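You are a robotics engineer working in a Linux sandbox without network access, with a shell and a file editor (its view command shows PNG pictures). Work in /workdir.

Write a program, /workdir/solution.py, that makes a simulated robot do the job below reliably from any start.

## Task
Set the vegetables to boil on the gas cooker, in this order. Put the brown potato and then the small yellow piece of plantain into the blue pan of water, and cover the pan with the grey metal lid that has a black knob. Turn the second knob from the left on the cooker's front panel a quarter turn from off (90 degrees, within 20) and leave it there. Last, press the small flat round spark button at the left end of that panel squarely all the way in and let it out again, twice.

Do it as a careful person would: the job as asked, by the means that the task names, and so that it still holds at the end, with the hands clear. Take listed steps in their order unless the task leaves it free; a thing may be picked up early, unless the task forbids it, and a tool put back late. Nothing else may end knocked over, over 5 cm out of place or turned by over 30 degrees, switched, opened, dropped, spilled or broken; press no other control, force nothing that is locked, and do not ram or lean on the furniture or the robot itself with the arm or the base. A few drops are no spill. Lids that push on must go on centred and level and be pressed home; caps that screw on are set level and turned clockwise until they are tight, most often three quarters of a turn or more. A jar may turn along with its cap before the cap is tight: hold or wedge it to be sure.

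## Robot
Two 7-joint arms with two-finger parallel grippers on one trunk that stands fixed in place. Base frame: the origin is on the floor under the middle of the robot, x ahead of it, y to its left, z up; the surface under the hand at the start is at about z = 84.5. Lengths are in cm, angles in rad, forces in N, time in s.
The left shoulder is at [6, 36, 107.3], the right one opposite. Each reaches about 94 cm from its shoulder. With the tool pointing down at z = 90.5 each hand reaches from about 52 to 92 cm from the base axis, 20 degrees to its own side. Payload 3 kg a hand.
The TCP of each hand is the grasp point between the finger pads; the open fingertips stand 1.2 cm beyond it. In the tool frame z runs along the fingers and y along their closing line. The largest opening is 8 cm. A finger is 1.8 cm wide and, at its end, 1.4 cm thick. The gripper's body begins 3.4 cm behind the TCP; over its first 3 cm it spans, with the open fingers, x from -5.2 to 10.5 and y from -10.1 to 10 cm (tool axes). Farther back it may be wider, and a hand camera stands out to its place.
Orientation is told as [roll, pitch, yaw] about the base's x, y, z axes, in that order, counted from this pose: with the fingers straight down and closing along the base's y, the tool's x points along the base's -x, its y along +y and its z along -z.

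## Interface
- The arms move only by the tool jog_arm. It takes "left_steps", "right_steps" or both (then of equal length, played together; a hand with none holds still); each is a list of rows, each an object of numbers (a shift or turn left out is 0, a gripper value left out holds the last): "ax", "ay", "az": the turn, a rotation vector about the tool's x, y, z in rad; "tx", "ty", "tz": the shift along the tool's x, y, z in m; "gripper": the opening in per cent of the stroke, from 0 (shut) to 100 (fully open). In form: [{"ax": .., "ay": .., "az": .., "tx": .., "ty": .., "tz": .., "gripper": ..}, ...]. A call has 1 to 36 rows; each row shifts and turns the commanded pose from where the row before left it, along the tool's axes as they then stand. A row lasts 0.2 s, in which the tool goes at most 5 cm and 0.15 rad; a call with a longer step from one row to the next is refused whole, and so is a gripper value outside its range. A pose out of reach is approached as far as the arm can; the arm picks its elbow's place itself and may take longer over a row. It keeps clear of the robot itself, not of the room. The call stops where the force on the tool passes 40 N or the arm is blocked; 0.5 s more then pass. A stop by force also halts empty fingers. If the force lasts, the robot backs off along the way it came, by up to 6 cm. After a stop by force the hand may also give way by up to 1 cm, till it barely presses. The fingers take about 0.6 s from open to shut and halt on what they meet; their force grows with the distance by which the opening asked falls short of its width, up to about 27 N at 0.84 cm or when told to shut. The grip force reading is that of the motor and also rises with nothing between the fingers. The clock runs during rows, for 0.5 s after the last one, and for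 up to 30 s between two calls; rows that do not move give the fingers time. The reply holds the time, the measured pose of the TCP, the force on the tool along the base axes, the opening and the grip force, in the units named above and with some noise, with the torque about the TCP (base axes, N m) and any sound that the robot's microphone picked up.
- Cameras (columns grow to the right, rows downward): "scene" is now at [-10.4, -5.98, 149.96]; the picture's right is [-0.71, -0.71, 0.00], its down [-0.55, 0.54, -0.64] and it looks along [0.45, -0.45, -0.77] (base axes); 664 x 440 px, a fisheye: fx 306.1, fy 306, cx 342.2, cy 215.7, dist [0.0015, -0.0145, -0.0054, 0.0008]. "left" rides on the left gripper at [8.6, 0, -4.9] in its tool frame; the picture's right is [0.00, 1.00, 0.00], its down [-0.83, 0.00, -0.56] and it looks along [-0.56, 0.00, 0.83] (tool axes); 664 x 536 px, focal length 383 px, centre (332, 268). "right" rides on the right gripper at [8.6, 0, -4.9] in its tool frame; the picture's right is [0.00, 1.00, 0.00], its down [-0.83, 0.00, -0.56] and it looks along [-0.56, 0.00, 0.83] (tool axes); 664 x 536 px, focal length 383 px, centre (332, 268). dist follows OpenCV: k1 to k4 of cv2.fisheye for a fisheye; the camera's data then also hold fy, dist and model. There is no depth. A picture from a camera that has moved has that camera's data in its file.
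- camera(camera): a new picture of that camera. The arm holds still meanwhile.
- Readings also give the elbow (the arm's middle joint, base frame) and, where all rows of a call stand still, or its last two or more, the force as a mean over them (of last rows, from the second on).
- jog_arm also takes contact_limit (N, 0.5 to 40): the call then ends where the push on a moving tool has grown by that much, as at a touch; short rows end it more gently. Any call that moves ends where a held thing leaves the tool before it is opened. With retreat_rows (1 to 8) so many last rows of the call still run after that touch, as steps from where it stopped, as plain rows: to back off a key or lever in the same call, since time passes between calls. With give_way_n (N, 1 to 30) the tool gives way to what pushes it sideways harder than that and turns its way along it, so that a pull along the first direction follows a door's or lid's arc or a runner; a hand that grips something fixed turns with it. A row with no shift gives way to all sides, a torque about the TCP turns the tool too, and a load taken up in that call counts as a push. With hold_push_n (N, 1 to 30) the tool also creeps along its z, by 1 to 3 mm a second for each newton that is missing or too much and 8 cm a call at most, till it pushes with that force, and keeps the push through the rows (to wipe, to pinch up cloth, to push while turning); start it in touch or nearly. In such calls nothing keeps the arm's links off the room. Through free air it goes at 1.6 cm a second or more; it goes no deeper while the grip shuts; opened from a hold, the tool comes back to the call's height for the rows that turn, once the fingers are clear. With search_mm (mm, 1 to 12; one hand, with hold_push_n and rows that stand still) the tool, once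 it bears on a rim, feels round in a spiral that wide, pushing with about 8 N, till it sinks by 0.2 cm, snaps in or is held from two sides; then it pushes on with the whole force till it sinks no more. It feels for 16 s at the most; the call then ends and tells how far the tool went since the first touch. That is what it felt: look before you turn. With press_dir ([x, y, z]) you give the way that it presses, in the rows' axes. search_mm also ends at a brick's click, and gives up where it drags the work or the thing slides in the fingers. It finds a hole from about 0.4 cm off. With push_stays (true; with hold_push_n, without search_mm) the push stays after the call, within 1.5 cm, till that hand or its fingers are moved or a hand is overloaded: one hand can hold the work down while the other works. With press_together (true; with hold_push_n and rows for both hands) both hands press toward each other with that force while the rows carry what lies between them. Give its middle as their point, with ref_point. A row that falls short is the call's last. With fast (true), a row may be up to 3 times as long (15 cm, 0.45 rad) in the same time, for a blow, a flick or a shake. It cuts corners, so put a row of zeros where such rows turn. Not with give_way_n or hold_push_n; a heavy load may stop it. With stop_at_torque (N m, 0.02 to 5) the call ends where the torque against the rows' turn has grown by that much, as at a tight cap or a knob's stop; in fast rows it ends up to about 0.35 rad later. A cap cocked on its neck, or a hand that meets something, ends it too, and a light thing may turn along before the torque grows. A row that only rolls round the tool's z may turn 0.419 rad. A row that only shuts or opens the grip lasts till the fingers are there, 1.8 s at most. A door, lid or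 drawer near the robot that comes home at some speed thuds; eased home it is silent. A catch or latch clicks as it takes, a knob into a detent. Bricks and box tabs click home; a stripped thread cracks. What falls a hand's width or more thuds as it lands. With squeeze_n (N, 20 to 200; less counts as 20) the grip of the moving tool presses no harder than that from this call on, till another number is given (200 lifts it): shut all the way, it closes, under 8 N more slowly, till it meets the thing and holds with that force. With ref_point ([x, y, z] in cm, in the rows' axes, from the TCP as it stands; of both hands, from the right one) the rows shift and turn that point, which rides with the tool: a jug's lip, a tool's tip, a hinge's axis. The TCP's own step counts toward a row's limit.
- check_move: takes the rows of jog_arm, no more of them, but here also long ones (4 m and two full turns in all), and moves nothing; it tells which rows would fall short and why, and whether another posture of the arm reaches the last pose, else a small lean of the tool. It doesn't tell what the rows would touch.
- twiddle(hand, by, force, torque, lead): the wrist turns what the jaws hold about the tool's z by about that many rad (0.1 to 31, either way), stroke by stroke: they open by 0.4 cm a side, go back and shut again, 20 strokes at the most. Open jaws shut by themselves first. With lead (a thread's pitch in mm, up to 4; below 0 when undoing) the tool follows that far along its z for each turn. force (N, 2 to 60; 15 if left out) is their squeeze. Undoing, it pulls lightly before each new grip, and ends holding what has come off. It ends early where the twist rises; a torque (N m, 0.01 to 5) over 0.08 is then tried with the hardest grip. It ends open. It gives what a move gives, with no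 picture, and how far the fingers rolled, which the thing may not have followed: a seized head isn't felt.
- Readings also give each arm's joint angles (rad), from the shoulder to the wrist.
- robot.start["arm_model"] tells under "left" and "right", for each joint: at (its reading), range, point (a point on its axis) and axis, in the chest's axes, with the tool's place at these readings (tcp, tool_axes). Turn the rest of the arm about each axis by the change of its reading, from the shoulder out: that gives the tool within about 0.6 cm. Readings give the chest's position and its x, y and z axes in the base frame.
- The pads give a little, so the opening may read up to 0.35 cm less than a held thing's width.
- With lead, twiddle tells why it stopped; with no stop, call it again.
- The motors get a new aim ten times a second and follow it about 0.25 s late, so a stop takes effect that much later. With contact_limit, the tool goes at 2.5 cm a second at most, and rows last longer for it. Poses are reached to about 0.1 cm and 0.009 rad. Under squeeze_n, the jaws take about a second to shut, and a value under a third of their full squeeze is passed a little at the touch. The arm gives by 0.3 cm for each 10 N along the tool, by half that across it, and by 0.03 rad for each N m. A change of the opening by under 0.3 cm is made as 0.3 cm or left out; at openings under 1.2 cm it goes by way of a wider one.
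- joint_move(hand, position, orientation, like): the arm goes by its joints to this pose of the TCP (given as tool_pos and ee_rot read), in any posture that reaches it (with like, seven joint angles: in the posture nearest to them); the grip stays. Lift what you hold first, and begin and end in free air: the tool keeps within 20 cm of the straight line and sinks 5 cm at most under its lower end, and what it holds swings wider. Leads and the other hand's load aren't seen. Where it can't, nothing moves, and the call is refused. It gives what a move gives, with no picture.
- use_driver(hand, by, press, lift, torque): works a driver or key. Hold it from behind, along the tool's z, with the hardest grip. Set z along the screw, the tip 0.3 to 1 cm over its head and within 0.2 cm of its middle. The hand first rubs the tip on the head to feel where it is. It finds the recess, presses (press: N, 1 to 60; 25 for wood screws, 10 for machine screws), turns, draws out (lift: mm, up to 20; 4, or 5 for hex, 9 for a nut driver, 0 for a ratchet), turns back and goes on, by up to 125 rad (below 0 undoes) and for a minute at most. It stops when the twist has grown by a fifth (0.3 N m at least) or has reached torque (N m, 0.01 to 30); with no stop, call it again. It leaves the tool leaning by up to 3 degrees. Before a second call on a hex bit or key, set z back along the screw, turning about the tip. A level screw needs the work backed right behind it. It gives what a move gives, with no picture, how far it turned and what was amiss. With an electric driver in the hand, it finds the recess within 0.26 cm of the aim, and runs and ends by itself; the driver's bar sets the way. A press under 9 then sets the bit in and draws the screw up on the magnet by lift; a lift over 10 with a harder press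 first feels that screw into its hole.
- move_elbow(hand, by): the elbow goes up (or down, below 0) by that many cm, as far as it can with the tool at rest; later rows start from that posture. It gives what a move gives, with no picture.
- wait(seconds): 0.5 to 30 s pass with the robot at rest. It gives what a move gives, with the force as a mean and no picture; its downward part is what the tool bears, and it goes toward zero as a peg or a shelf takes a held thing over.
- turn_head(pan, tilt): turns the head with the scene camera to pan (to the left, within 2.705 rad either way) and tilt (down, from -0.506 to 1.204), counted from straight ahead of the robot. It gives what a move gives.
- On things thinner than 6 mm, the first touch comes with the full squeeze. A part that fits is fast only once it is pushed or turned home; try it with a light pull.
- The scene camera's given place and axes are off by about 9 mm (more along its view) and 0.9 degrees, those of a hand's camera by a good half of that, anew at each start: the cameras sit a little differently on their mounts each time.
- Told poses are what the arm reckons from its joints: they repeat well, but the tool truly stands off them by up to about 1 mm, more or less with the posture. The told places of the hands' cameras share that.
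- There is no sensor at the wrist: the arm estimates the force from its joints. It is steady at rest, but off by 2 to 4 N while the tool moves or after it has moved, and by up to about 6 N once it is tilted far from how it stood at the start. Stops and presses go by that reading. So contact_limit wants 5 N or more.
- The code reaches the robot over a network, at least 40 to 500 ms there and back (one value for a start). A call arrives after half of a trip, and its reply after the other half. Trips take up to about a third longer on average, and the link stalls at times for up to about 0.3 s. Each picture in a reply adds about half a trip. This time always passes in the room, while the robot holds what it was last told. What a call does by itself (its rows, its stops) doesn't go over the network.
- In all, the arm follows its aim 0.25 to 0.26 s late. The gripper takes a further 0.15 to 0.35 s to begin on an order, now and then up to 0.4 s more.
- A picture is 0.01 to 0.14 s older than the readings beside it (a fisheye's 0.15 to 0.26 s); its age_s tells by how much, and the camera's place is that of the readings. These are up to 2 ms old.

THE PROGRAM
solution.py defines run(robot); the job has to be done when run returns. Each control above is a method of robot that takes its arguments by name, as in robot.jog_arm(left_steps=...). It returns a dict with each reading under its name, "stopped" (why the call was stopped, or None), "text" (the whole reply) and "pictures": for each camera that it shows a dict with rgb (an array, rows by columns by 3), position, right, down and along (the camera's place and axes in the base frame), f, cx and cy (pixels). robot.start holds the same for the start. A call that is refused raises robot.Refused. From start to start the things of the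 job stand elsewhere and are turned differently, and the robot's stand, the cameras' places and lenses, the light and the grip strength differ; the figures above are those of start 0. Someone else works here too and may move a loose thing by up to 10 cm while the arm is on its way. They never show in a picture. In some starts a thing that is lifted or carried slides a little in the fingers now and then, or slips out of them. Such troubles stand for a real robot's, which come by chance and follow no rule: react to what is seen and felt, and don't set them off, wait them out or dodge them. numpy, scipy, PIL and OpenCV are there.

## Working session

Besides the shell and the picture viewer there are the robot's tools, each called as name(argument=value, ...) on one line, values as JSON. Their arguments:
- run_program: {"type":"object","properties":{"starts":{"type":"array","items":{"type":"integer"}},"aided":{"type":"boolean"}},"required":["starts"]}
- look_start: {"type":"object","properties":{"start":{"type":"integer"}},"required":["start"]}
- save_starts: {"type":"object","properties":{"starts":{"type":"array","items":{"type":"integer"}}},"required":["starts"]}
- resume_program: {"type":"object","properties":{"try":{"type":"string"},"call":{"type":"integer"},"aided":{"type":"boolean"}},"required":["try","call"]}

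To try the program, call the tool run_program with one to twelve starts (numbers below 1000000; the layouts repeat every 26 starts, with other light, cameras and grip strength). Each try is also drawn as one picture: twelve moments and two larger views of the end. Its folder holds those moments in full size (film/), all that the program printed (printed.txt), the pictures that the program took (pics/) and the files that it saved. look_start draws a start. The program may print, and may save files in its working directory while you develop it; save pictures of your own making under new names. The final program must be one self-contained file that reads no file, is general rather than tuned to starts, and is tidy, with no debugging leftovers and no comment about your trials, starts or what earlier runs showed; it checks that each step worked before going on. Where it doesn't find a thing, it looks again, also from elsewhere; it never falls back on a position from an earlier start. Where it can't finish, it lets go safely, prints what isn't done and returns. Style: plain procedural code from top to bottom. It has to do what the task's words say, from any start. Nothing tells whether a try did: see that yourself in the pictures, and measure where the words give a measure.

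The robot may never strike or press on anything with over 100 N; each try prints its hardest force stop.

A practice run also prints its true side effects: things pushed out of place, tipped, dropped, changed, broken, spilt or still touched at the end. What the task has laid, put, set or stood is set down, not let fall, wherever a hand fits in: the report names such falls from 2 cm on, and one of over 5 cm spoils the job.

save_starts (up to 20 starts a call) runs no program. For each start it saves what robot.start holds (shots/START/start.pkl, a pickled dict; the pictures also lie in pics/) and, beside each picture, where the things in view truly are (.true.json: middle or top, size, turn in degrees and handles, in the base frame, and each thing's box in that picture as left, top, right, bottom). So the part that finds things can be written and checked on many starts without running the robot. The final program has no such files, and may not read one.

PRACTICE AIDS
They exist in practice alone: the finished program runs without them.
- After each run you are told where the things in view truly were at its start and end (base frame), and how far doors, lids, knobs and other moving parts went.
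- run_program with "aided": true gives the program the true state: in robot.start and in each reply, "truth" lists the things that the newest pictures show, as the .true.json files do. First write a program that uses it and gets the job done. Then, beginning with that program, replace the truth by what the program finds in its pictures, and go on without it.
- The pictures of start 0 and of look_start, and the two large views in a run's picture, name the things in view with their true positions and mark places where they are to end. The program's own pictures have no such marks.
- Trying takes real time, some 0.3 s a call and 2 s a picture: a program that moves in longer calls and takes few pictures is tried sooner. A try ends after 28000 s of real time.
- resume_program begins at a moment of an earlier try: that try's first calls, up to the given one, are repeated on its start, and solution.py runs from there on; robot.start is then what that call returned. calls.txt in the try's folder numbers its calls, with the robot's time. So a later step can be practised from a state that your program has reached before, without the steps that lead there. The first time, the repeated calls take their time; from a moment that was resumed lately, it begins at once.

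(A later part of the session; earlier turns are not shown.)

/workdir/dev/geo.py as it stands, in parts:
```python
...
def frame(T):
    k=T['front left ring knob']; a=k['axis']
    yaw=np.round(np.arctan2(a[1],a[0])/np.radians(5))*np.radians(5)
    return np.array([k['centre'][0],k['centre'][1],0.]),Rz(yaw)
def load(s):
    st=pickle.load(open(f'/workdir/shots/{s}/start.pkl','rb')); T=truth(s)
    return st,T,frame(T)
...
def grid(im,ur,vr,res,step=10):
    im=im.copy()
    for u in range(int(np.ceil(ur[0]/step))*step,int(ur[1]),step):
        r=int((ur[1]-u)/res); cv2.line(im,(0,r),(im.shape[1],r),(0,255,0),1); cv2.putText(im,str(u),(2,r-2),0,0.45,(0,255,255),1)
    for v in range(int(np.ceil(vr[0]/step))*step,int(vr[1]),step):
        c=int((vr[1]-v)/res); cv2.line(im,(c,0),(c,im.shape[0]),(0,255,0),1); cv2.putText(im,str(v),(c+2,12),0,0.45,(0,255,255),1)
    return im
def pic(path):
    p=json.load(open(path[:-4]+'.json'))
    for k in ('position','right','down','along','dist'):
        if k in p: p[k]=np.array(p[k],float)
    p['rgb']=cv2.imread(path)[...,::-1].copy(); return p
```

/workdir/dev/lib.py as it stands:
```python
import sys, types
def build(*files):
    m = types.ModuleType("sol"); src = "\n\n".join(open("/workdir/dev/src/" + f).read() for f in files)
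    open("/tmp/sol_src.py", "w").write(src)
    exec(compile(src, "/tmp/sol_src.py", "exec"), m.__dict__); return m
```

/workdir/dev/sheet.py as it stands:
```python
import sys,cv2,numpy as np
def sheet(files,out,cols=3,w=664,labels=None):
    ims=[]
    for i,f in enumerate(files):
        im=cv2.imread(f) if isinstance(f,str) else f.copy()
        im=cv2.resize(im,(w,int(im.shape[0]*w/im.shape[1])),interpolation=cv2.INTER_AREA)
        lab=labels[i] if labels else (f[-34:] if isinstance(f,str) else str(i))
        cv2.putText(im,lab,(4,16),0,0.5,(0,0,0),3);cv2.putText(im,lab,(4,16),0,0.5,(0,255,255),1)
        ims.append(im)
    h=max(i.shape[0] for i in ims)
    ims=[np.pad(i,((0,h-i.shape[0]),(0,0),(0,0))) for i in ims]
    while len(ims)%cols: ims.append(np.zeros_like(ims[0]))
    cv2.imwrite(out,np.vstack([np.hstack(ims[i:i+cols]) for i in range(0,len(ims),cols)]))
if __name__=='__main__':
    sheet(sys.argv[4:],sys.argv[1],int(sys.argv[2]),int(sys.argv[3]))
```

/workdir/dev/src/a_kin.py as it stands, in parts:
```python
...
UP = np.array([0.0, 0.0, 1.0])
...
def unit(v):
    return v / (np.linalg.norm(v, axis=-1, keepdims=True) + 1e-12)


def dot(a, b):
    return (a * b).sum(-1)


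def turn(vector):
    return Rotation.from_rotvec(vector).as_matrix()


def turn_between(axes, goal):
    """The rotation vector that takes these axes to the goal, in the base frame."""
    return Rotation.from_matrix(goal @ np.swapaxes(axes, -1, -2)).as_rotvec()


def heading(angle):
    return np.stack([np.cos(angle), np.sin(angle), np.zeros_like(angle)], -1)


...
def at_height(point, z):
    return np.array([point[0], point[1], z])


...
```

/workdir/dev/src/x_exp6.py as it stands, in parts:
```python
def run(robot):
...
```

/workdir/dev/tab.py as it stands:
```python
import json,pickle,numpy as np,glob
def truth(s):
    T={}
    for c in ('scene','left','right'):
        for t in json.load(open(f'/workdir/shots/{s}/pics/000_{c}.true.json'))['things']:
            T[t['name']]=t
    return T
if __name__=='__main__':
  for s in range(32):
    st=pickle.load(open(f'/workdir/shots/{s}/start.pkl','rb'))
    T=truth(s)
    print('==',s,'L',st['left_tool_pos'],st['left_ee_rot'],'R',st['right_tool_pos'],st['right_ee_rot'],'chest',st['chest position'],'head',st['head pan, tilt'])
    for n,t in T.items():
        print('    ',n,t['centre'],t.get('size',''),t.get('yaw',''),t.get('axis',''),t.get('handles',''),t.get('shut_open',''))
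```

View /workdir/view/a.png

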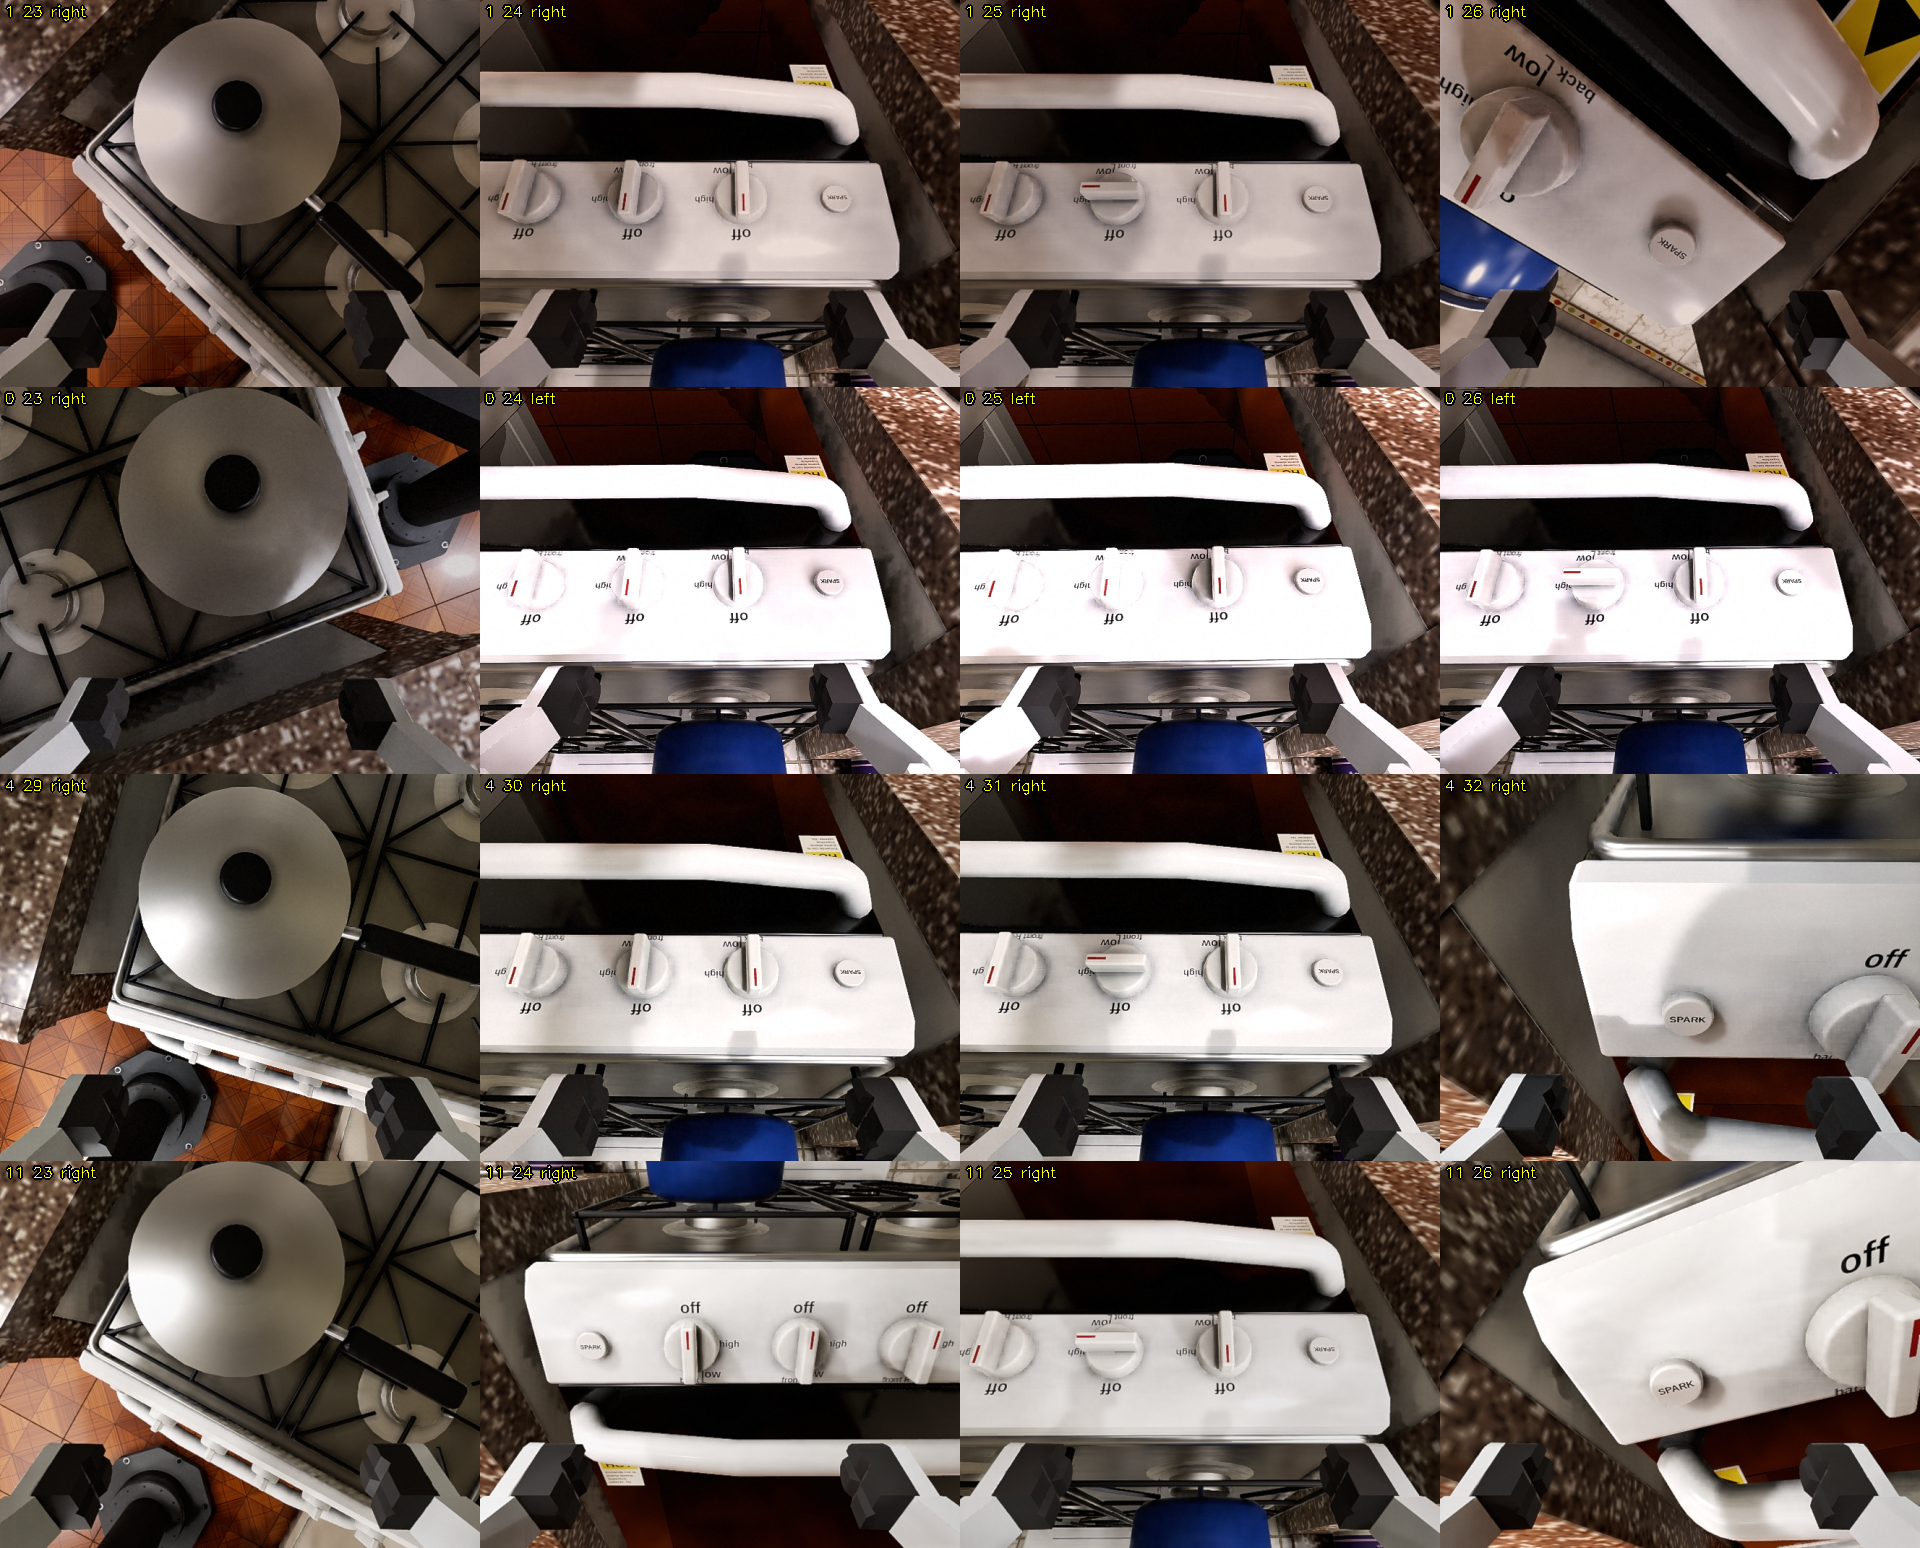

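```bash
cd /workdir/dev; grep -n "def corrected" -A8 ba.py; cat > src/d1_cam.py <<'E'
# ---------------------------------------------------------------- the cameras

HEAD = np.array([-14.0, 0.0, 153.0])
CAMERA_PLACE = np.array([8.6, 0.0, -4.9])     # a hand's camera in the tool's frame, and its right, down and along
CAMERA_AXES = np.array([(0.0, 1.0, 0.0), (-0.8269, 0.0, -0.5623), (-0.5623, 0.0, 0.8269)]).T
MOUNT_PLAY = np.array([0.3, 0.3, 0.6, 0.01, 0.01, 0.01])

# Two outer edges of an open finger's black tip, from end to end in the tool's frame.
FINGER_EDGES = np.array([((0.88, 4.98, 0.65), (0.88, 4.98, -0.65)), ((0.65, 4.78, -0.62), (-0.55, 4.78, -0.62))])


def remounted(picture, position, axes, mount):
    """The picture as taken from a camera pose that is shifted and turned a little in its own axes."""
    return dict(picture, position=position + axes @ mount[:3], axes=axes @ turn(mount[3:]))


def placed(world, camera, picture):
    axes = np.stack([picture["right"], picture["down"], picture["along"]], 1)
    return remounted(picture, np.array(picture["position"]), axes, world["mounts"].get(camera, np.zeros(6)))


def snap(world, camera):
    return placed(world, camera, world["robot"].camera(camera=camera)["pictures"][camera])


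def project(picture, points):
    """The columns and rows at which points show; far outside the picture for points out of view."""
    local = (points - picture["position"]) @ picture["axes"]
    radius = np.linalg.norm(local[..., :2], axis=-1, keepdims=True) + 1e-9
    angle = np.arctan2(radius, local[..., 2:])
    if picture.get("model") == "fisheye":
        offset = angle * np.polyval([*picture["dist"][::-1], 1], angle ** 2)
    else:
        offset = np.tan(angle)
    offset = np.where(angle < 1.1, offset, 100)
    return picture["f"] * offset * local[..., :2] / radius + [picture["cx"] - 0.5, picture["cy"] - 0.5]


def values_at(image, pixels):
    """An image's values at a table of columns and rows, with NaN outside it."""
    return cv2.remap(image.astype(np.float32), pixels.astype(np.float32), None, cv2.INTER_LINEAR,
                     borderValue=(np.nan,) * 4)


def colours(picture, points):
    """Red, green and blue on a log scale at a table of points, with NaN where they are out of view."""
    return np.log(values_at(picture["rgb"], project(picture, points)) + 6)


def level_grid(middle, half, step):
    """A square table of points round a middle, with x along its rows and y along its columns."""
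    offsets = np.arange(-half, half + step / 2, step)
    return middle + np.stack([*np.meshgrid(offsets, offsets), np.zeros((len(offsets),) * 2)], -1)


def on_level(picture, point, z):
    """Where the line of sight through a point meets a height."""
    ray = point - picture["position"]
    return picture["position"] + ray * (z - picture["position"][2]) / ray[..., 2:]


def steepest_rise(profiles, offsets):
    """For each row of values: the offset at which it rises most steeply, and that slope."""
    slopes = gaussian_filter1d(np.nan_to_num(np.gradient(profiles, offsets, axis=1)), 2, axis=1)
    return offsets[slopes.argmax(1)], np.where(np.isfinite(profiles).all(1), slopes.max(1), 0)


def camera_mount(picture):
    """How a hand's camera is shifted and turned on its mount, from the open fingers in its picture."""
    grey = gaussian_filter(picture["rgb"].mean(2), 0.7)
    edges = np.concatenate([np.linspace(*edge * [1, side, 1], 40)[::side] for side in (-1, 1) for edge in FINGER_EDGES])
    ahead = np.gradient(edges.reshape(4, 40, 3), axis=1).reshape(-1, 3)

    def outline(mount, shifts=0.0):
        view = remounted(picture, CAMERA_PLACE, CAMERA_AXES, mount)
        pixels = project(view, edges - shifts)
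        along = unit(project(view, edges - shifts + ahead) - pixels)
        return pixels, along[..., ::-1] * [1, -1]

    shifts = np.array(list(itertools.product(*[np.arange(-1.2, 1.21, 0.1)] * 2, np.arange(-2, 2.01, 0.2))))
    pixels, normals = outline(np.zeros(6), (shifts @ CAMERA_AXES.T)[:, None])
    contrast = values_at(grey, pixels + 4 * normals) - values_at(grey, pixels - 4 * normals)
    mount = np.r_[shifts[np.nan_to_num(np.clip(contrast, -50, 80), nan=30).mean(1).argmax()], 0, 0, 0]
    for span in (8, 3):
        pixels, normals = outline(mount)
        offsets = np.arange(-span, span + 0.1, 0.2)
        found, slope = steepest_rise(values_at(grey, pixels[:, None] + offsets[:, None] * normals[:, None]), offsets)
        seen = pixels + found[:, None] * normals
        mount = least_squares(lambda x: np.r_[dot(seen - outline(x)[0], normals)[slope > 10] / 0.4, x / MOUNT_PLAY],
                              mount, loss="soft_l1", x_scale=MOUNT_PLAY).x
    return mount
E
cat > v1.py <<'E'
from lib import build; import geo, numpy as np, time, shots
m=build('a_kin.py','d1_cam.py'); np.set_printoptions(precision=2,suppress=True,linewidth=150)
old=np.load('fing.npy'); X=[]; t=time.process_time()
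for s in range(32):
    st=geo.load(s)[0]
    for h in m.HANDS: x=m.camera_mount(st['pictures'][h]); X.append(np.r_[x[:3],np.degrees(x[3:])])
X=np.array(X); print((time.process_time()-t)/64, 'diff to old', np.abs(X-old).max(0), (X-old).std(0), 'sd',X.std(0),'mean',X.mean(0))
for n in ['022_start1','022_start0','022_start4']:
    d=shots.run(n)
    for h in m.HANDS:
        Y=[m.camera_mount(d['start']['pictures'][h])]+[m.camera_mount(shots.pic(s)) for s in d['shots'] if s['hand']==h and s['r'][h+'_gripper_width']>7.95]
        Y=np.array(Y); Y[:,3:]=np.degrees(Y[:,3:]); print(n,h,len(Y),Y[0],np.median(Y,0),Y.std(0))
E
python v1.py
```

```text
5:def corrected(p,x):
6-    A=np.stack([p['right'],p['down'],p['along']],1); U,_,V=np.linalg.svd(A); A=U@V; B=A@turn(x[3:6]*0.01); q=dict(p)
7-    q['position']=p['position']+A@x[:3]; q['right'],q['down'],q['along']=B.T
8-    if len(x)>6: q['f']=p['f']*(1+x[6]*0.01); q['cx']=p['cx']+x[7]; q['cy']=p['cy']+x[8]
9-    return q
10-def matches(pics):
11-    sift=cv2.SIFT_create(3000,contrastThreshold=0.02); K=[]
12-    for p in pics:
13-        m=np.full((536,664),255,np.uint8); m[350:,:230]=0; m[350:,434:]=0Traceback (most recent call last):
  File "/workdir/dev/v1.py", line 3, in <module>
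    old=np.load('fing.npy'); X=[]; t=time.process_time()
    fid = stack.enter_context(open(os.fspath(file), "rb"))
                              ~~~~^^^^^^^^^^^^^^^^^^^^^^^
FileNotFoundError: [Errno 2] No such file or directory: 'fing.npy'
```

```bash
cd /workdir/dev; sed -i 's/0.01, 0.01, 0.01\])/0.006, 0.006, 0.006])/' src/d1_cam.py; sed -i "s/old=np.load('fing.npy'); //; s/'diff to old', np.abs(X-old).max(0), (X-old).std(0), //" v1.py; python v1.py
```

```text
0.404541546515625 sd [0.28 0.32 0.65 0.36 0.38 0.35] mean [ 0.03  0.01  0.03  0.08 -0.04  0.01]
022_start1 left 1 [ 0.11  0.01 -0.42  0.23 -0.36 -0.12] [ 0.11  0.01 -0.42  0.23 -0.36 -0.12] [0. 0. 0. 0. 0. 0.]
022_start1 right 22 [ 0.29  0.    0.39  0.19  0.15 -0.24] [ 0.31  0.03  0.38  0.39  0.06 -0.19] [0.04 0.02 0.02 0.11 0.16 0.09]
022_start0 left 5 [ 0.76  0.24 -0.51  0.7  -0.62  0.67] [ 0.7   0.2  -0.51  0.49 -0.35  0.58] [0.03 0.02 0.01 0.13 0.12 0.05]
022_start0 right 16 [ 0.13 -0.28 -0.43  0.43  0.36 -0.23] [ 0.13 -0.25 -0.44  0.55  0.4  -0.27] [0.04 0.03 0.01 0.15 0.14 0.08]
022_start4 left 6 [ 0.1   0.24 -0.85 -0.23 -0.68 -0.68] [ 0.06  0.24 -0.85 -0.22 -0.53 -0.67] [0.02 0.01 0.   0.06 0.1  0.04]
022_start4 right 22 [-0.33 -0.3   0.79 -0.29  0.15 -0.65] [-0.3  -0.3   0.8  -0.37  0.07 -0.58] [0.04 0.02 0.01 0.13 0.18 0.11]
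```

```bash
cd /workdir/dev; cat > v2.py <<'E'
from lib import build; import geo, numpy as np, time, shots, cv2
m=build('a_kin.py','d1_cam.py')
acc=[]
for s in range(32):
    st,T,(o,R)=geo.load(s); p=st['pictures']['right']
    w={'mounts':{'right':m.camera_mount(p)}}; p=m.placed(w,'right',p)
    U,V=np.meshgrid(np.arange(60,-4,-0.08),np.arange(24,-34,-0.08),indexing='ij')
    P=np.stack([U,V,np.full_like(U,87.35)],-1)@R.T+o
    acc.append(np.exp(m.colours(p,P)).astype(np.float32))
im=np.nan_to_num(np.nanmedian(acc,0)); im=np.clip(im*1.8,0,255).astype(np.uint8)[...,::-1].copy()
cv2.imwrite('/workdir/view/a.png',geo.grid(im,(-4,60),(-34,24),0.08))
from sheet import sheet
sheet([geo.load(s)[0]['pictures']['right']['rgb'][...,::-1] for s in range(24)],'/workdir/view/b.png',6,300)
E
python v2.py 2>/dev/null
```

```text
(no output)
```

View /workdir/view/a.png

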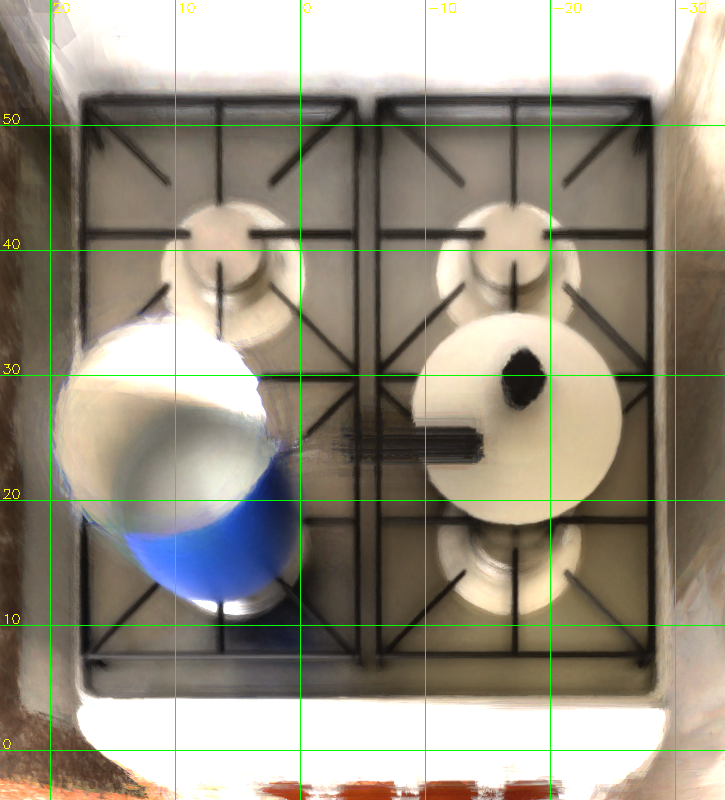

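View /workdir/view/b.png

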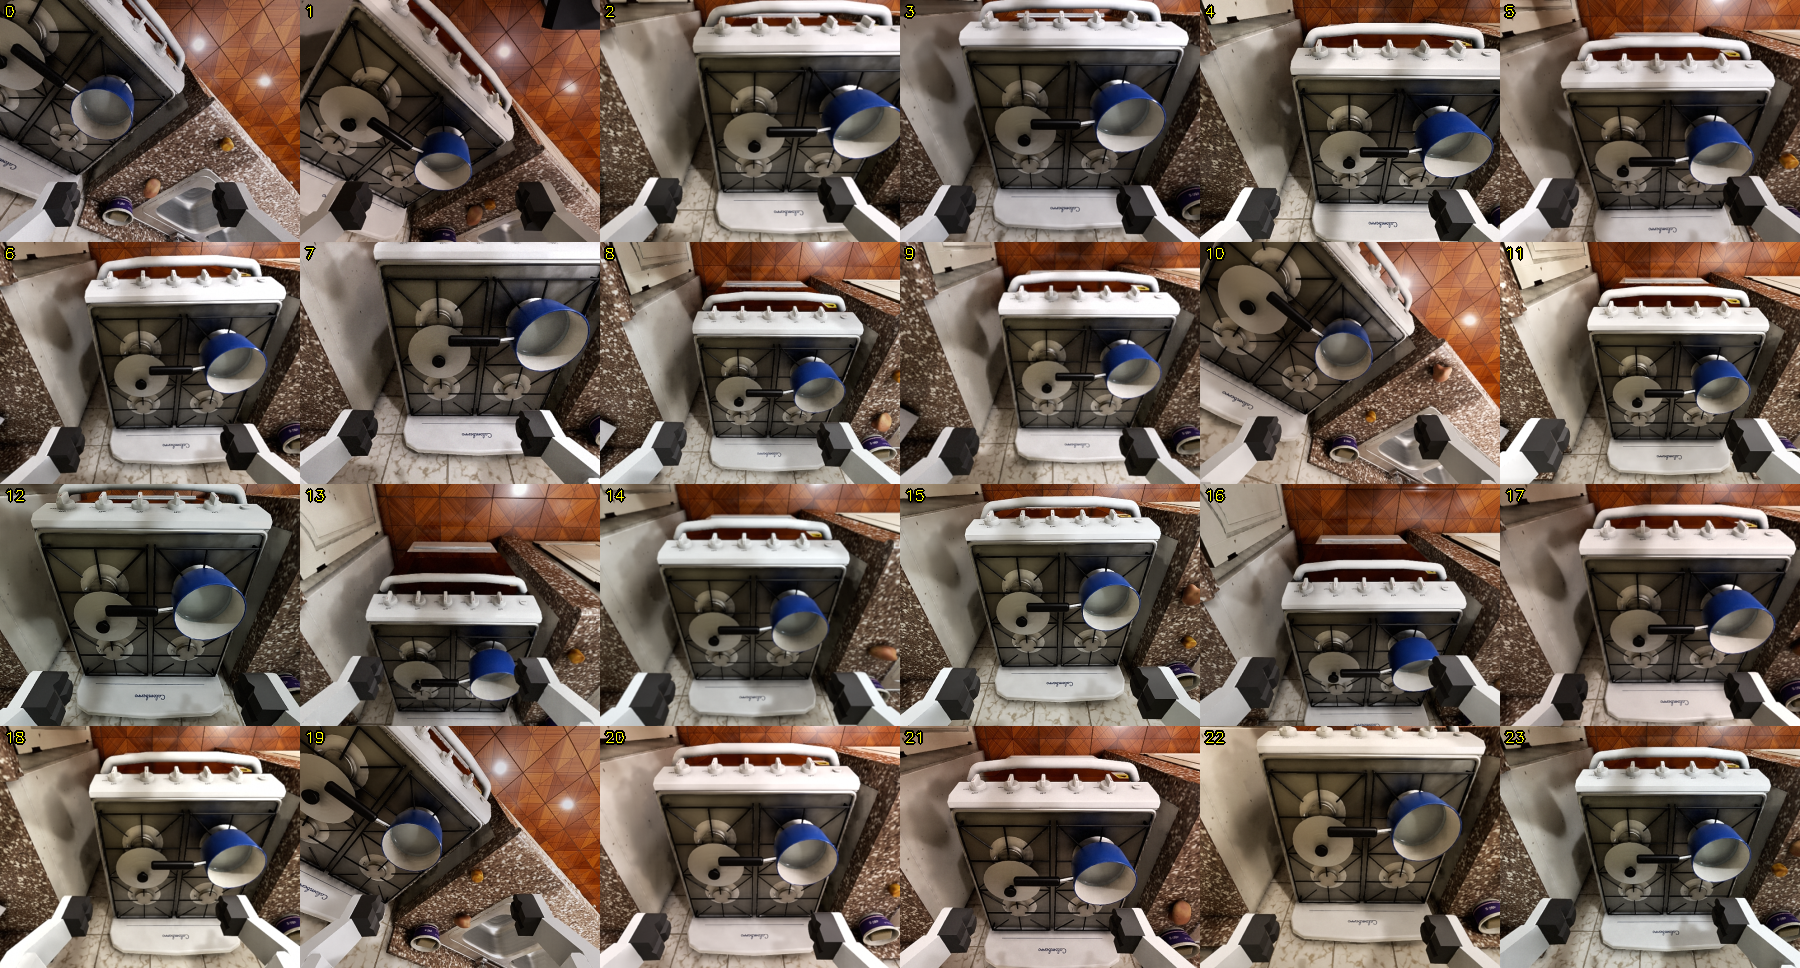

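```bash
cd /workdir/dev; cat > src/d2_hob.py <<'E'
# ---------------------------------------------------------------- seeing the cooker

HOB = np.array([29.85, -5.3, 87.35])          # the middle of the pan supports


def support_bars():
    """The black bars of the pan supports, as pairs of level points from the hob's middle."""
    bars = []
    for burner in itertools.product((-11.45, 11.45), (-11.75, 11.75)):
        for u, v in itertools.product((-1, 0, 1), repeat=2):
            rim = np.array([u * (10.8 if u * burner[0] > 0 else 11.45), v * 10.9])
            if u and v:
                bars += [(burner + rim, burner + rim * share) for share in ((0.37, 0.37), (0, 1), (1, 0))]
            elif u or v:
                bars.append((burner + rim, burner + rim * 0.21))
    return np.array(bars)


def match_hob(picture, middle, half, step, yaws):
    """The best match of the pan supports' pattern round a place: its score, middle and yaw."""
    grid = level_grid(at_height(middle, HOB[2]), half + 33, step)
    light = np.nan_to_num(colours(picture, grid).mean(-1))
    disc = cv2.getStructuringElement(cv2.MORPH_ELLIPSE, (int(0.8 / step) * 2 + 1,) * 2)
    ridges = np.minimum(cv2.morphologyEx(light, cv2.MORPH_BLACKHAT, disc), 0.5) * (light > 0)
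    size, matches = round(33 / step), []
    for yaw in yaws:
        pattern = np.zeros((2 * size + 1,) * 2, np.uint8)
        bars = (support_bars() @ turn(yaw * UP)[:2, :2].T / step + size) * 16
        cv2.polylines(pattern, np.round(bars).astype(np.int32), False, 255, 1, cv2.LINE_AA, shift=4)
        pattern = gaussian_filter(pattern / np.float32(255), 0.3 / step)
        pattern -= gaussian_filter(pattern, 1.0 / step)
        scores = cv2.matchTemplate(ridges, pattern / np.maximum(pattern, 0).sum(), cv2.TM_CCORR)
        places = grid[size:-size, size:-size]
        scores *= unit(places[..., :2]) @ heading(yaw)[:2] > 0.6
        matches.append((scores.max(), places.reshape(-1, 3)[scores.argmax()], yaw))
    return max(matches, key=lambda match: match[0])


def look_at_hob(world, picture):
    """Sets the cooker's frame from a picture that shows its hob; tells whether it does."""
    _, middle, yaw = match_hob(picture, np.array([60.0, 0.0]), 90, 0.4, np.radians(np.arange(-90, 90, 2)))
    score, middle, yaw = match_hob(picture, middle, 1.5, 0.1, yaw + np.radians(np.arange(-2, 2, 0.25)))
    world["axes"] = turn(yaw * UP)
    world["origin"] = middle - world["axes"] @ HOB
    return score
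E
cat > v3.py <<'E'
from lib import build; import geo, numpy as np, time, shots, cv2
m=build('a_kin.py','d1_cam.py','d2_hob.py'); np.set_printoptions(precision=2,suppress=True,linewidth=150)
for s in range(32):
    st,T,(o,R)=geo.load(s); out=[]
    for c in ('right','left','scene') if s<8 else ('right',):
        p=st['pictures'][c]; t=time.process_time()
        w={'mounts':{c:m.camera_mount(p)} if c!='scene' else {}}; p=m.placed(w,c,p)
        sc=m.look_at_hob(w,p)
        out.append("%s %.3f %s %.2f"%(c[0],sc,((w['origin']-o)@R)[:2],np.degrees(m.turn_between(R,w['axes'])[2])))
    print(s,' | '.join(out),'%.1fs'%(time.process_time()-t))
E
python v3.py
```

```text
0 r 0.180 [ 0.01 -0.09] -0.25 | l 0.034 [-15.85  15.45] 90.25 | s 0.208 [2.99 0.3 ] 0.50 1.8s
1 r 0.106 [-10.85  -0.13] 0.25 | l 0.049 [11.85 62.  ] 89.25 | s 0.042 [-37.18  78.58] -1.00 1.8s
2 r 0.240 [ 0.03 -0.23] 0.25 | l 0.130 [ 0.27 -0.87] -0.25 | s 0.227 [ 1.23 -0.33] 0.25 1.8s
3 r 0.266 [-0.17 -0.23] 0.25 | l 0.124 [ 0.77 -0.57] -0.25 | s 0.109 [-2.94 -0.52] 1.00 1.8s
4 r 0.243 [-0.6  -0.16] 0.50 | l 0.047 [-33.7   79.74] 0.50 | s 0.173 [ 0.25 -2.9 ] 0.00 1.7s
5 r 0.242 [-0.15  0.  ] 0.00 | l 0.148 [ 0.65 -0.3 ] 0.00 | s 0.173 [ 0.5  -1.36] 0.50 1.8s
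6 r 0.270 [ 0.05 -0.1 ] 0.00 | l 0.114 [ 0.07 -0.57] -0.25 | s 0.112 [3.98 0.01] 0.75 1.7s
7 r 0.254 [ 0.35 -0.1 ] 0.00 | l 0.140 [ 0.17 -0.67] -0.25 | s 0.129 [-2.22  1.21] 0.75 1.6s
8 r 0.255 [0.05 0.2 ] 0.00 2.1s
9 r 0.261 [-0.35  0.  ] 0.00 2.1s
10 r 0.227 [ 0.2  -0.29] -0.00 2.1s
11 r 0.270 [ 0.15 -0.3 ] 0.00 2.2s
12 r 0.257 [-0.07 -0.03] 0.25 2.2s
13 r 0.219 [-0.15 -0.1 ] 0.00 2.2s
14 r 0.231 [-0.47 -0.13] 0.25 2.2s
15 r 0.258 [0.03 0.07] 0.25 2.1s
16 r 0.237 [-0.45 -0.1 ] 0.00 2.1s
17 r 0.245 [-0.1   0.14] 0.50 2.1s
18 r 0.248 [ 0.03 -0.23] 0.25 2.2s
19 r 0.182 [ 0.04 -0.13] 0.25 2.2s
20 r 0.265 [ 0.23 -0.23] 0.25 2.2s
21 r 0.244 [ 0.03 -0.23] 0.25 2.1s
22 r 0.266 [-0.15 -0.1 ] 0.00 2.1s
23 r 0.260 [-0.15 -0.3 ] 0.00 2.1s
24 r 0.278 [ 0.1  -0.26] 0.50 2.1s
25 r 0.250 [-0.27 -0.03] 0.25 2.0s
26 r 0.167 [-0.22 -0.29] -0.00 2.1s
27 r 0.047 [-0.13 23.49] 0.50 2.1s
28 r 0.239 [ 0.15 -0.2 ] 0.00 2.1s
29 r 0.243 [-0.25 -0.2 ] 0.00 2.1s
30 r 0.257 [ 0.25 -0.1 ] 0.00 2.2s
31 r 0.260 [-0.17 -0.03] 0.25 2.2s
```

```bash
cd /workdir/dev; cat > v4.py <<'E'
from lib import build; import geo, numpy as np, time, shots, cv2
m=build('a_kin.py','d1_cam.py','d2_hob.py'); np.set_printoptions(precision=2,suppress=True,linewidth=150)
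for s in (1,27,0):
    st,T,(o,R)=geo.load(s); c='right'
    p=st['pictures'][c]; w={'mounts':{c:m.camera_mount(p)}}; p=m.placed(w,c,p); mid=o+R@m.HOB
    print(s,o,mid,m.match_hob(p,mid,1.5,0.1,np.radians([-45.])),m.match_hob(p,mid,3,0.4,np.radians([-46.,-44])))
E
python v4.py
```

```text
1 [ 28.1 -68.7   0. ] [ 45.46 -93.55  87.35] (np.float32(0.22685303), array([ 45.66, -93.65,  87.35]), np.float64(-0.7853981633974483)) (np.float32(0.1813652), array([ 45.46, -93.55,  87.35]), np.float64(-0.767944870877505))
27 [ 28.1 -68.7   0. ] [ 45.46 -93.55  87.35] (np.float32(0.060095854), array([ 45.56, -93.25,  87.35]), np.float64(-0.7853981633974483)) (np.float32(0.052052703), array([ 45.86, -93.55,  87.35]), np.float64(-0.767944870877505))
0 [ 31.7 -44.    0. ] [ 49.06 -68.85  87.35] (np.float32(0.17953132), array([ 48.96, -69.05,  87.35]), np.float64(-0.7853981633974483)) (np.float32(0.14488214), array([ 48.66, -68.85,  87.35]), np.float64(-0.8028514559173916))
```

```bash
cd /workdir/dev; python - <<'E'
import geo; from sheet import sheet
sheet([geo.load(s)[0]['pictures'][c]['rgb'][...,::-1] for s in (27,1) for c in ('right','left','scene')],'/workdir/view/a.png',3,600)
E
```

```text
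(no output)
```

View /workdir/view/a.png

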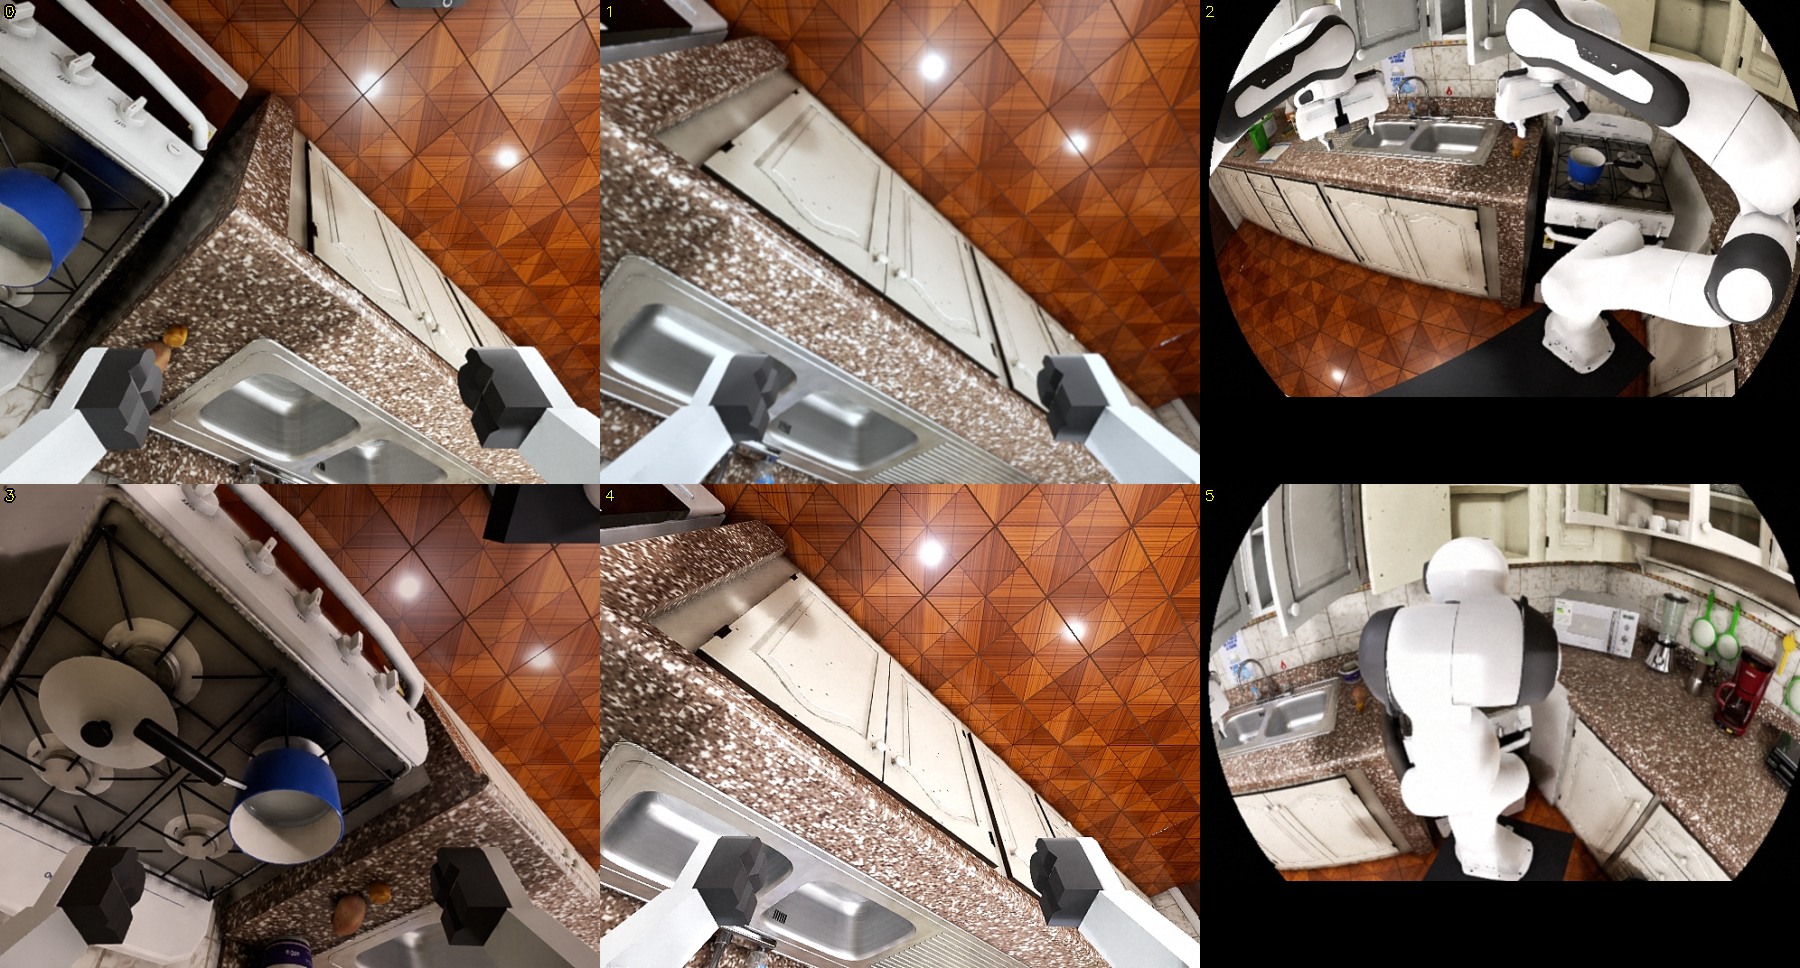

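save_starts(starts=[36,45,52,53,62,71,78,79,88,97,104,105,114,123,130,131,140,149,157,183])

```text
shots/36: start.pkl, pics/000_scene.true.json, pics/000_right.true.json, pics/000_left.true.json
shots/45: start.pkl, pics/000_scene.true.json, pics/000_right.true.json, pics/000_left.true.json
shots/52: start.pkl, pics/000_scene.true.json, pics/000_right.true.json, pics/000_left.true.json
shots/53: start.pkl, pics/000_scene.true.json, pics/000_right.true.json, pics/000_left.true.json
shots/62: start.pkl, pics/000_scene.true.json, pics/000_right.true.json, pics/000_left.true.json
shots/71: start.pkl, pics/000_scene.true.json, pics/000_right.true.json, pics/000_left.true.json
shots/78: start.pkl, pics/000_scene.true.json, pics/000_right.true.json, pics/000_left.true.json
shots/79: start.pkl, pics/000_scene.true.json, pics/000_right.true.json, pics/000_left.true.json
shots/88: start.pkl, pics/000_scene.true.json, pics/000_right.true.json, pics/000_left.true.json
shots/97: start.pkl, pics/000_scene.true.json, pics/000_right.true.json, pics/000_left.true.json
shots/104: start.pkl, pics/000_scene.true.json, pics/000_right.true.json, pics/000_left.true.json
shots/105: start.pkl, pics/000_scene.true.json, pics/000_right.true.json, pics/000_left.true.json
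shots/114: start.pkl, pics/000_scene.true.json, pics/000_right.true.json, pics/000_left.true.json
shots/123: start.pkl, pics/000_scene.true.json, pics/000_right.true.json, pics/000_left.true.json
shots/130: start.pkl, pics/000_scene.true.json, pics/000_right.true.json, pics/000_left.true.json
shots/131: start.pkl, pics/000_scene.true.json, pics/000_right.true.json, pics/000_left.true.json
shots/140: start.pkl, pics/000_scene.true.json, pics/000_right.true.json, pics/000_left.true.json
shots/149: start.pkl, pics/000_scene.true.json, pics/000_right.true.json, pics/000_left.true.json
shots/157: start.pkl, pics/000_scene.true.json, pics/000_right.true.json, pics/000_left.true.json
shots/183: start.pkl, pics/000_scene.true.json, pics/000_right.true.json, pics/000_left.true.json
```

save_starts(starts=[32,33,34,35,37,38,39,40,41,42,43,44,46,47,48,49,50,51,65,68])

```text
shots/32: start.pkl, pics/000_scene.true.json, pics/000_right.true.json, pics/000_left.true.json
shots/33: start.pkl, pics/000_scene.true.json, pics/000_right.true.json, pics/000_left.true.json
shots/34: start.pkl, pics/000_scene.true.json, pics/000_right.true.json, pics/000_left.true.json
shots/35: start.pkl, pics/000_scene.true.json, pics/000_right.true.json, pics/000_left.true.json
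shots/37: start.pkl, pics/000_scene.true.json, pics/000_right.true.json, pics/000_left.true.json
shots/38: start.pkl, pics/000_scene.true.json, pics/000_right.true.json, pics/000_left.true.json
shots/39: start.pkl, pics/000_scene.true.json, pics/000_right.true.json, pics/000_left.true.json
shots/40: start.pkl, pics/000_scene.true.json, pics/000_right.true.json, pics/000_left.true.json
shots/41: start.pkl, pics/000_scene.true.json, pics/000_right.true.json, pics/000_left.true.json
shots/42: start.pkl, pics/000_scene.true.json, pics/000_right.true.json, pics/000_left.true.json
shots/43: start.pkl, pics/000_scene.true.json, pics/000_right.true.json, pics/000_left.true.json
shots/44: start.pkl, pics/000_scene.true.json, pics/000_right.true.json, pics/000_left.true.json
shots/46: start.pkl, pics/000_scene.true.json, pics/000_right.true.json, pics/000_left.true.json
shots/47: start.pkl, pics/000_scene.true.json, pics/000_right.true.json, pics/000_left.true.json
shots/48: start.pkl, pics/000_scene.true.json, pics/000_right.true.json, pics/000_left.true.json
shots/49: start.pkl, pics/000_scene.true.json, pics/000_right.true.json, pics/000_left.true.json
shots/50: start.pkl, pics/000_scene.true.json, pics/000_right.true.json, pics/000_left.true.json
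shots/51: start.pkl, pics/000_scene.true.json, pics/000_right.true.json, pics/000_left.true.json
shots/65: start.pkl, pics/000_scene.true.json, pics/000_right.true.json, pics/000_left.true.json
shots/68: start.pkl, pics/000_scene.true.json, pics/000_right.true.json, pics/000_left.true.json
```

```bash
cd /workdir/dev; sed -i 's/np.array(\[60.0, 0.0\]), 90, 0.4/np.array([55.0, 0.0]), 110, 0.4/' src/d2_hob.py; cat > v3.py <<'E'
from lib import build; import geo, numpy as np, time, shots, cv2, os
m=build('a_kin.py','d1_cam.py','d2_hob.py'); np.set_printoptions(precision=1,suppress=True,linewidth=150)
for s in sorted(map(int,os.listdir('/workdir/shots'))):
    if s<26 and s not in (1,): continue
    st,T,(o,R)=geo.load(s); out=[]
    for c in ('right','left','scene'):
        p=st['pictures'][c]; t=time.process_time()
        w={'mounts':{c:m.camera_mount(p)} if c!='scene' else {}}; p=m.placed(w,c,p)
        sc=m.look_at_hob(w,p)
        out.append("%s %.3f %s %.1f"%(c[0],sc,((w['origin']-o)@R)[:2],np.degrees(m.turn_between(R,w['axes'])[2])))
        if sc>0.15 and c=='right': break
    print(s,s%26,' | '.join(out))
E
python v3.py
```

```text
1 1 r 0.228 [ 0.1 -0.1] 0.2
26 0 r 0.167 [-0.2 -0.3] -0.0
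27 1 r 0.060 [-0.1  0.3] -0.0 | l 0.056 [-10.2  53.7] 89.8 | s 0.202 [1.6 0.4] 0.5
28 2 r 0.239 [ 0.2 -0.2] 0.0
29 3 r 0.243 [-0.2 -0.2] 0.0
30 4 r 0.257 [ 0.3 -0.1] 0.0
31 5 r 0.260 [-0.2 -0. ] 0.2
32 6 r 0.260 [ 0.  -0.1] 0.2
33 7 r 0.256 [ 0.  -0.1] 0.2
34 8 r 0.235 [-0.  -0.2] -0.2
35 9 r 0.260 [ 0.1 -0.2] -0.2
36 10 r 0.204 [ 0.1 -0.3] -0.0
37 11 r 0.230 [-0.2  0. ] 0.5
38 12 r 0.254 [-0.3  0.1] 0.2
39 13 r 0.207 [ 0.6 -0.1] 0.0
40 14 r 0.188 [-0.7 -0.3] 0.5
41 15 r 0.238 [ 0.1 -0. ] 0.2
42 16 r 0.230 [-0.1 -0.1] 0.0
43 17 r 0.259 [ 0.1 -0.2] 0.5
44 18 r 0.245 [0.2 0. ] 0.0
45 19 r 0.120 [-0.2 -0.3] 0.2 | l 0.046 [-33.9  60.3] 0.5 | s 0.206 [-0.5  0.3] 0.2
46 20 r 0.242 [0.6 0.1] 0.0
47 21 r 0.241 [-0.1  0.1] 0.2
48 22 r 0.259 [-0.1 -0.1] 0.5
49 23 r 0.264 [-0.1 -0.1] 0.2
50 24 r 0.256 [0.2 0.1] 0.0
51 25 r 0.240 [-0.4 -0.2] 0.2
52 0 r 0.204 [-0.1 -0.2] 0.5
53 1 r 0.067 [-0.2 -0.1] -0.0 | l 0.036 [-24.  108.8] 0.7 | s 0.096 [-2.4  0.5] -0.5
62 10 r 0.153 [0.2 0.1] -0.0
65 13 r 0.236 [-0.2 -0.1] -0.2
68 16 r 0.254 [-0.3 -0.2] 0.2
71 19 r 0.193 [ 0.1 -0.2] -0.0
78 0 r 0.194 [-0.1 -0.1] -0.0
79 1 r 0.064 [ 0.2 24.5] -0.8 | l 0.042 [-10.5  53.5] 89.5 | s 0.062 [-1.  -0.2] -0.0
88 10 r 0.239 [ 0.3 -0.3] -0.0
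97 19 r 0.139 [-0.  -0.1] -0.0 | l 0.035 [-20.6  20. ] 90.8 | s 0.134 [ 0.8 -1.3] -1.0
104 0 r 0.145 [-0.4 -0.3] -0.0 | l 0.046 [-10.1  42.4] 89.8 | s 0.193 [-0.7 -1. ] 0.5
105 1 r 0.062 [ 0.1 -0.4] -0.0 | l 0.048 [11.6 62. ] 89.5 | s 0.063 [-17.2   0.1] -1.0
114 10 r 0.178 [-0.1 -0.1] -0.0
123 19 r 0.172 [ 0.2 -0.1] 0.2
130 0 r 0.167 [ 0.1 -0.1] 0.2Traceback (most recent call last):
  File "/workdir/dev/v3.py", line 5, in <module>
    st,T,(o,R)=geo.load(s); out=[]
               ~~~~~~~~^^^
  File "/workdir/dev/geo.py", line 12, in load
    return st,T,frame(T)
                ~~~~~^^^
  File "/workdir/dev/geo.py", line 7, in frame
    k=T['front left ring knob']; a=k['axis']
      ~^^^^^^^^^^^^^^^^^^^^^^^^
KeyError: 'front left ring knob'
```

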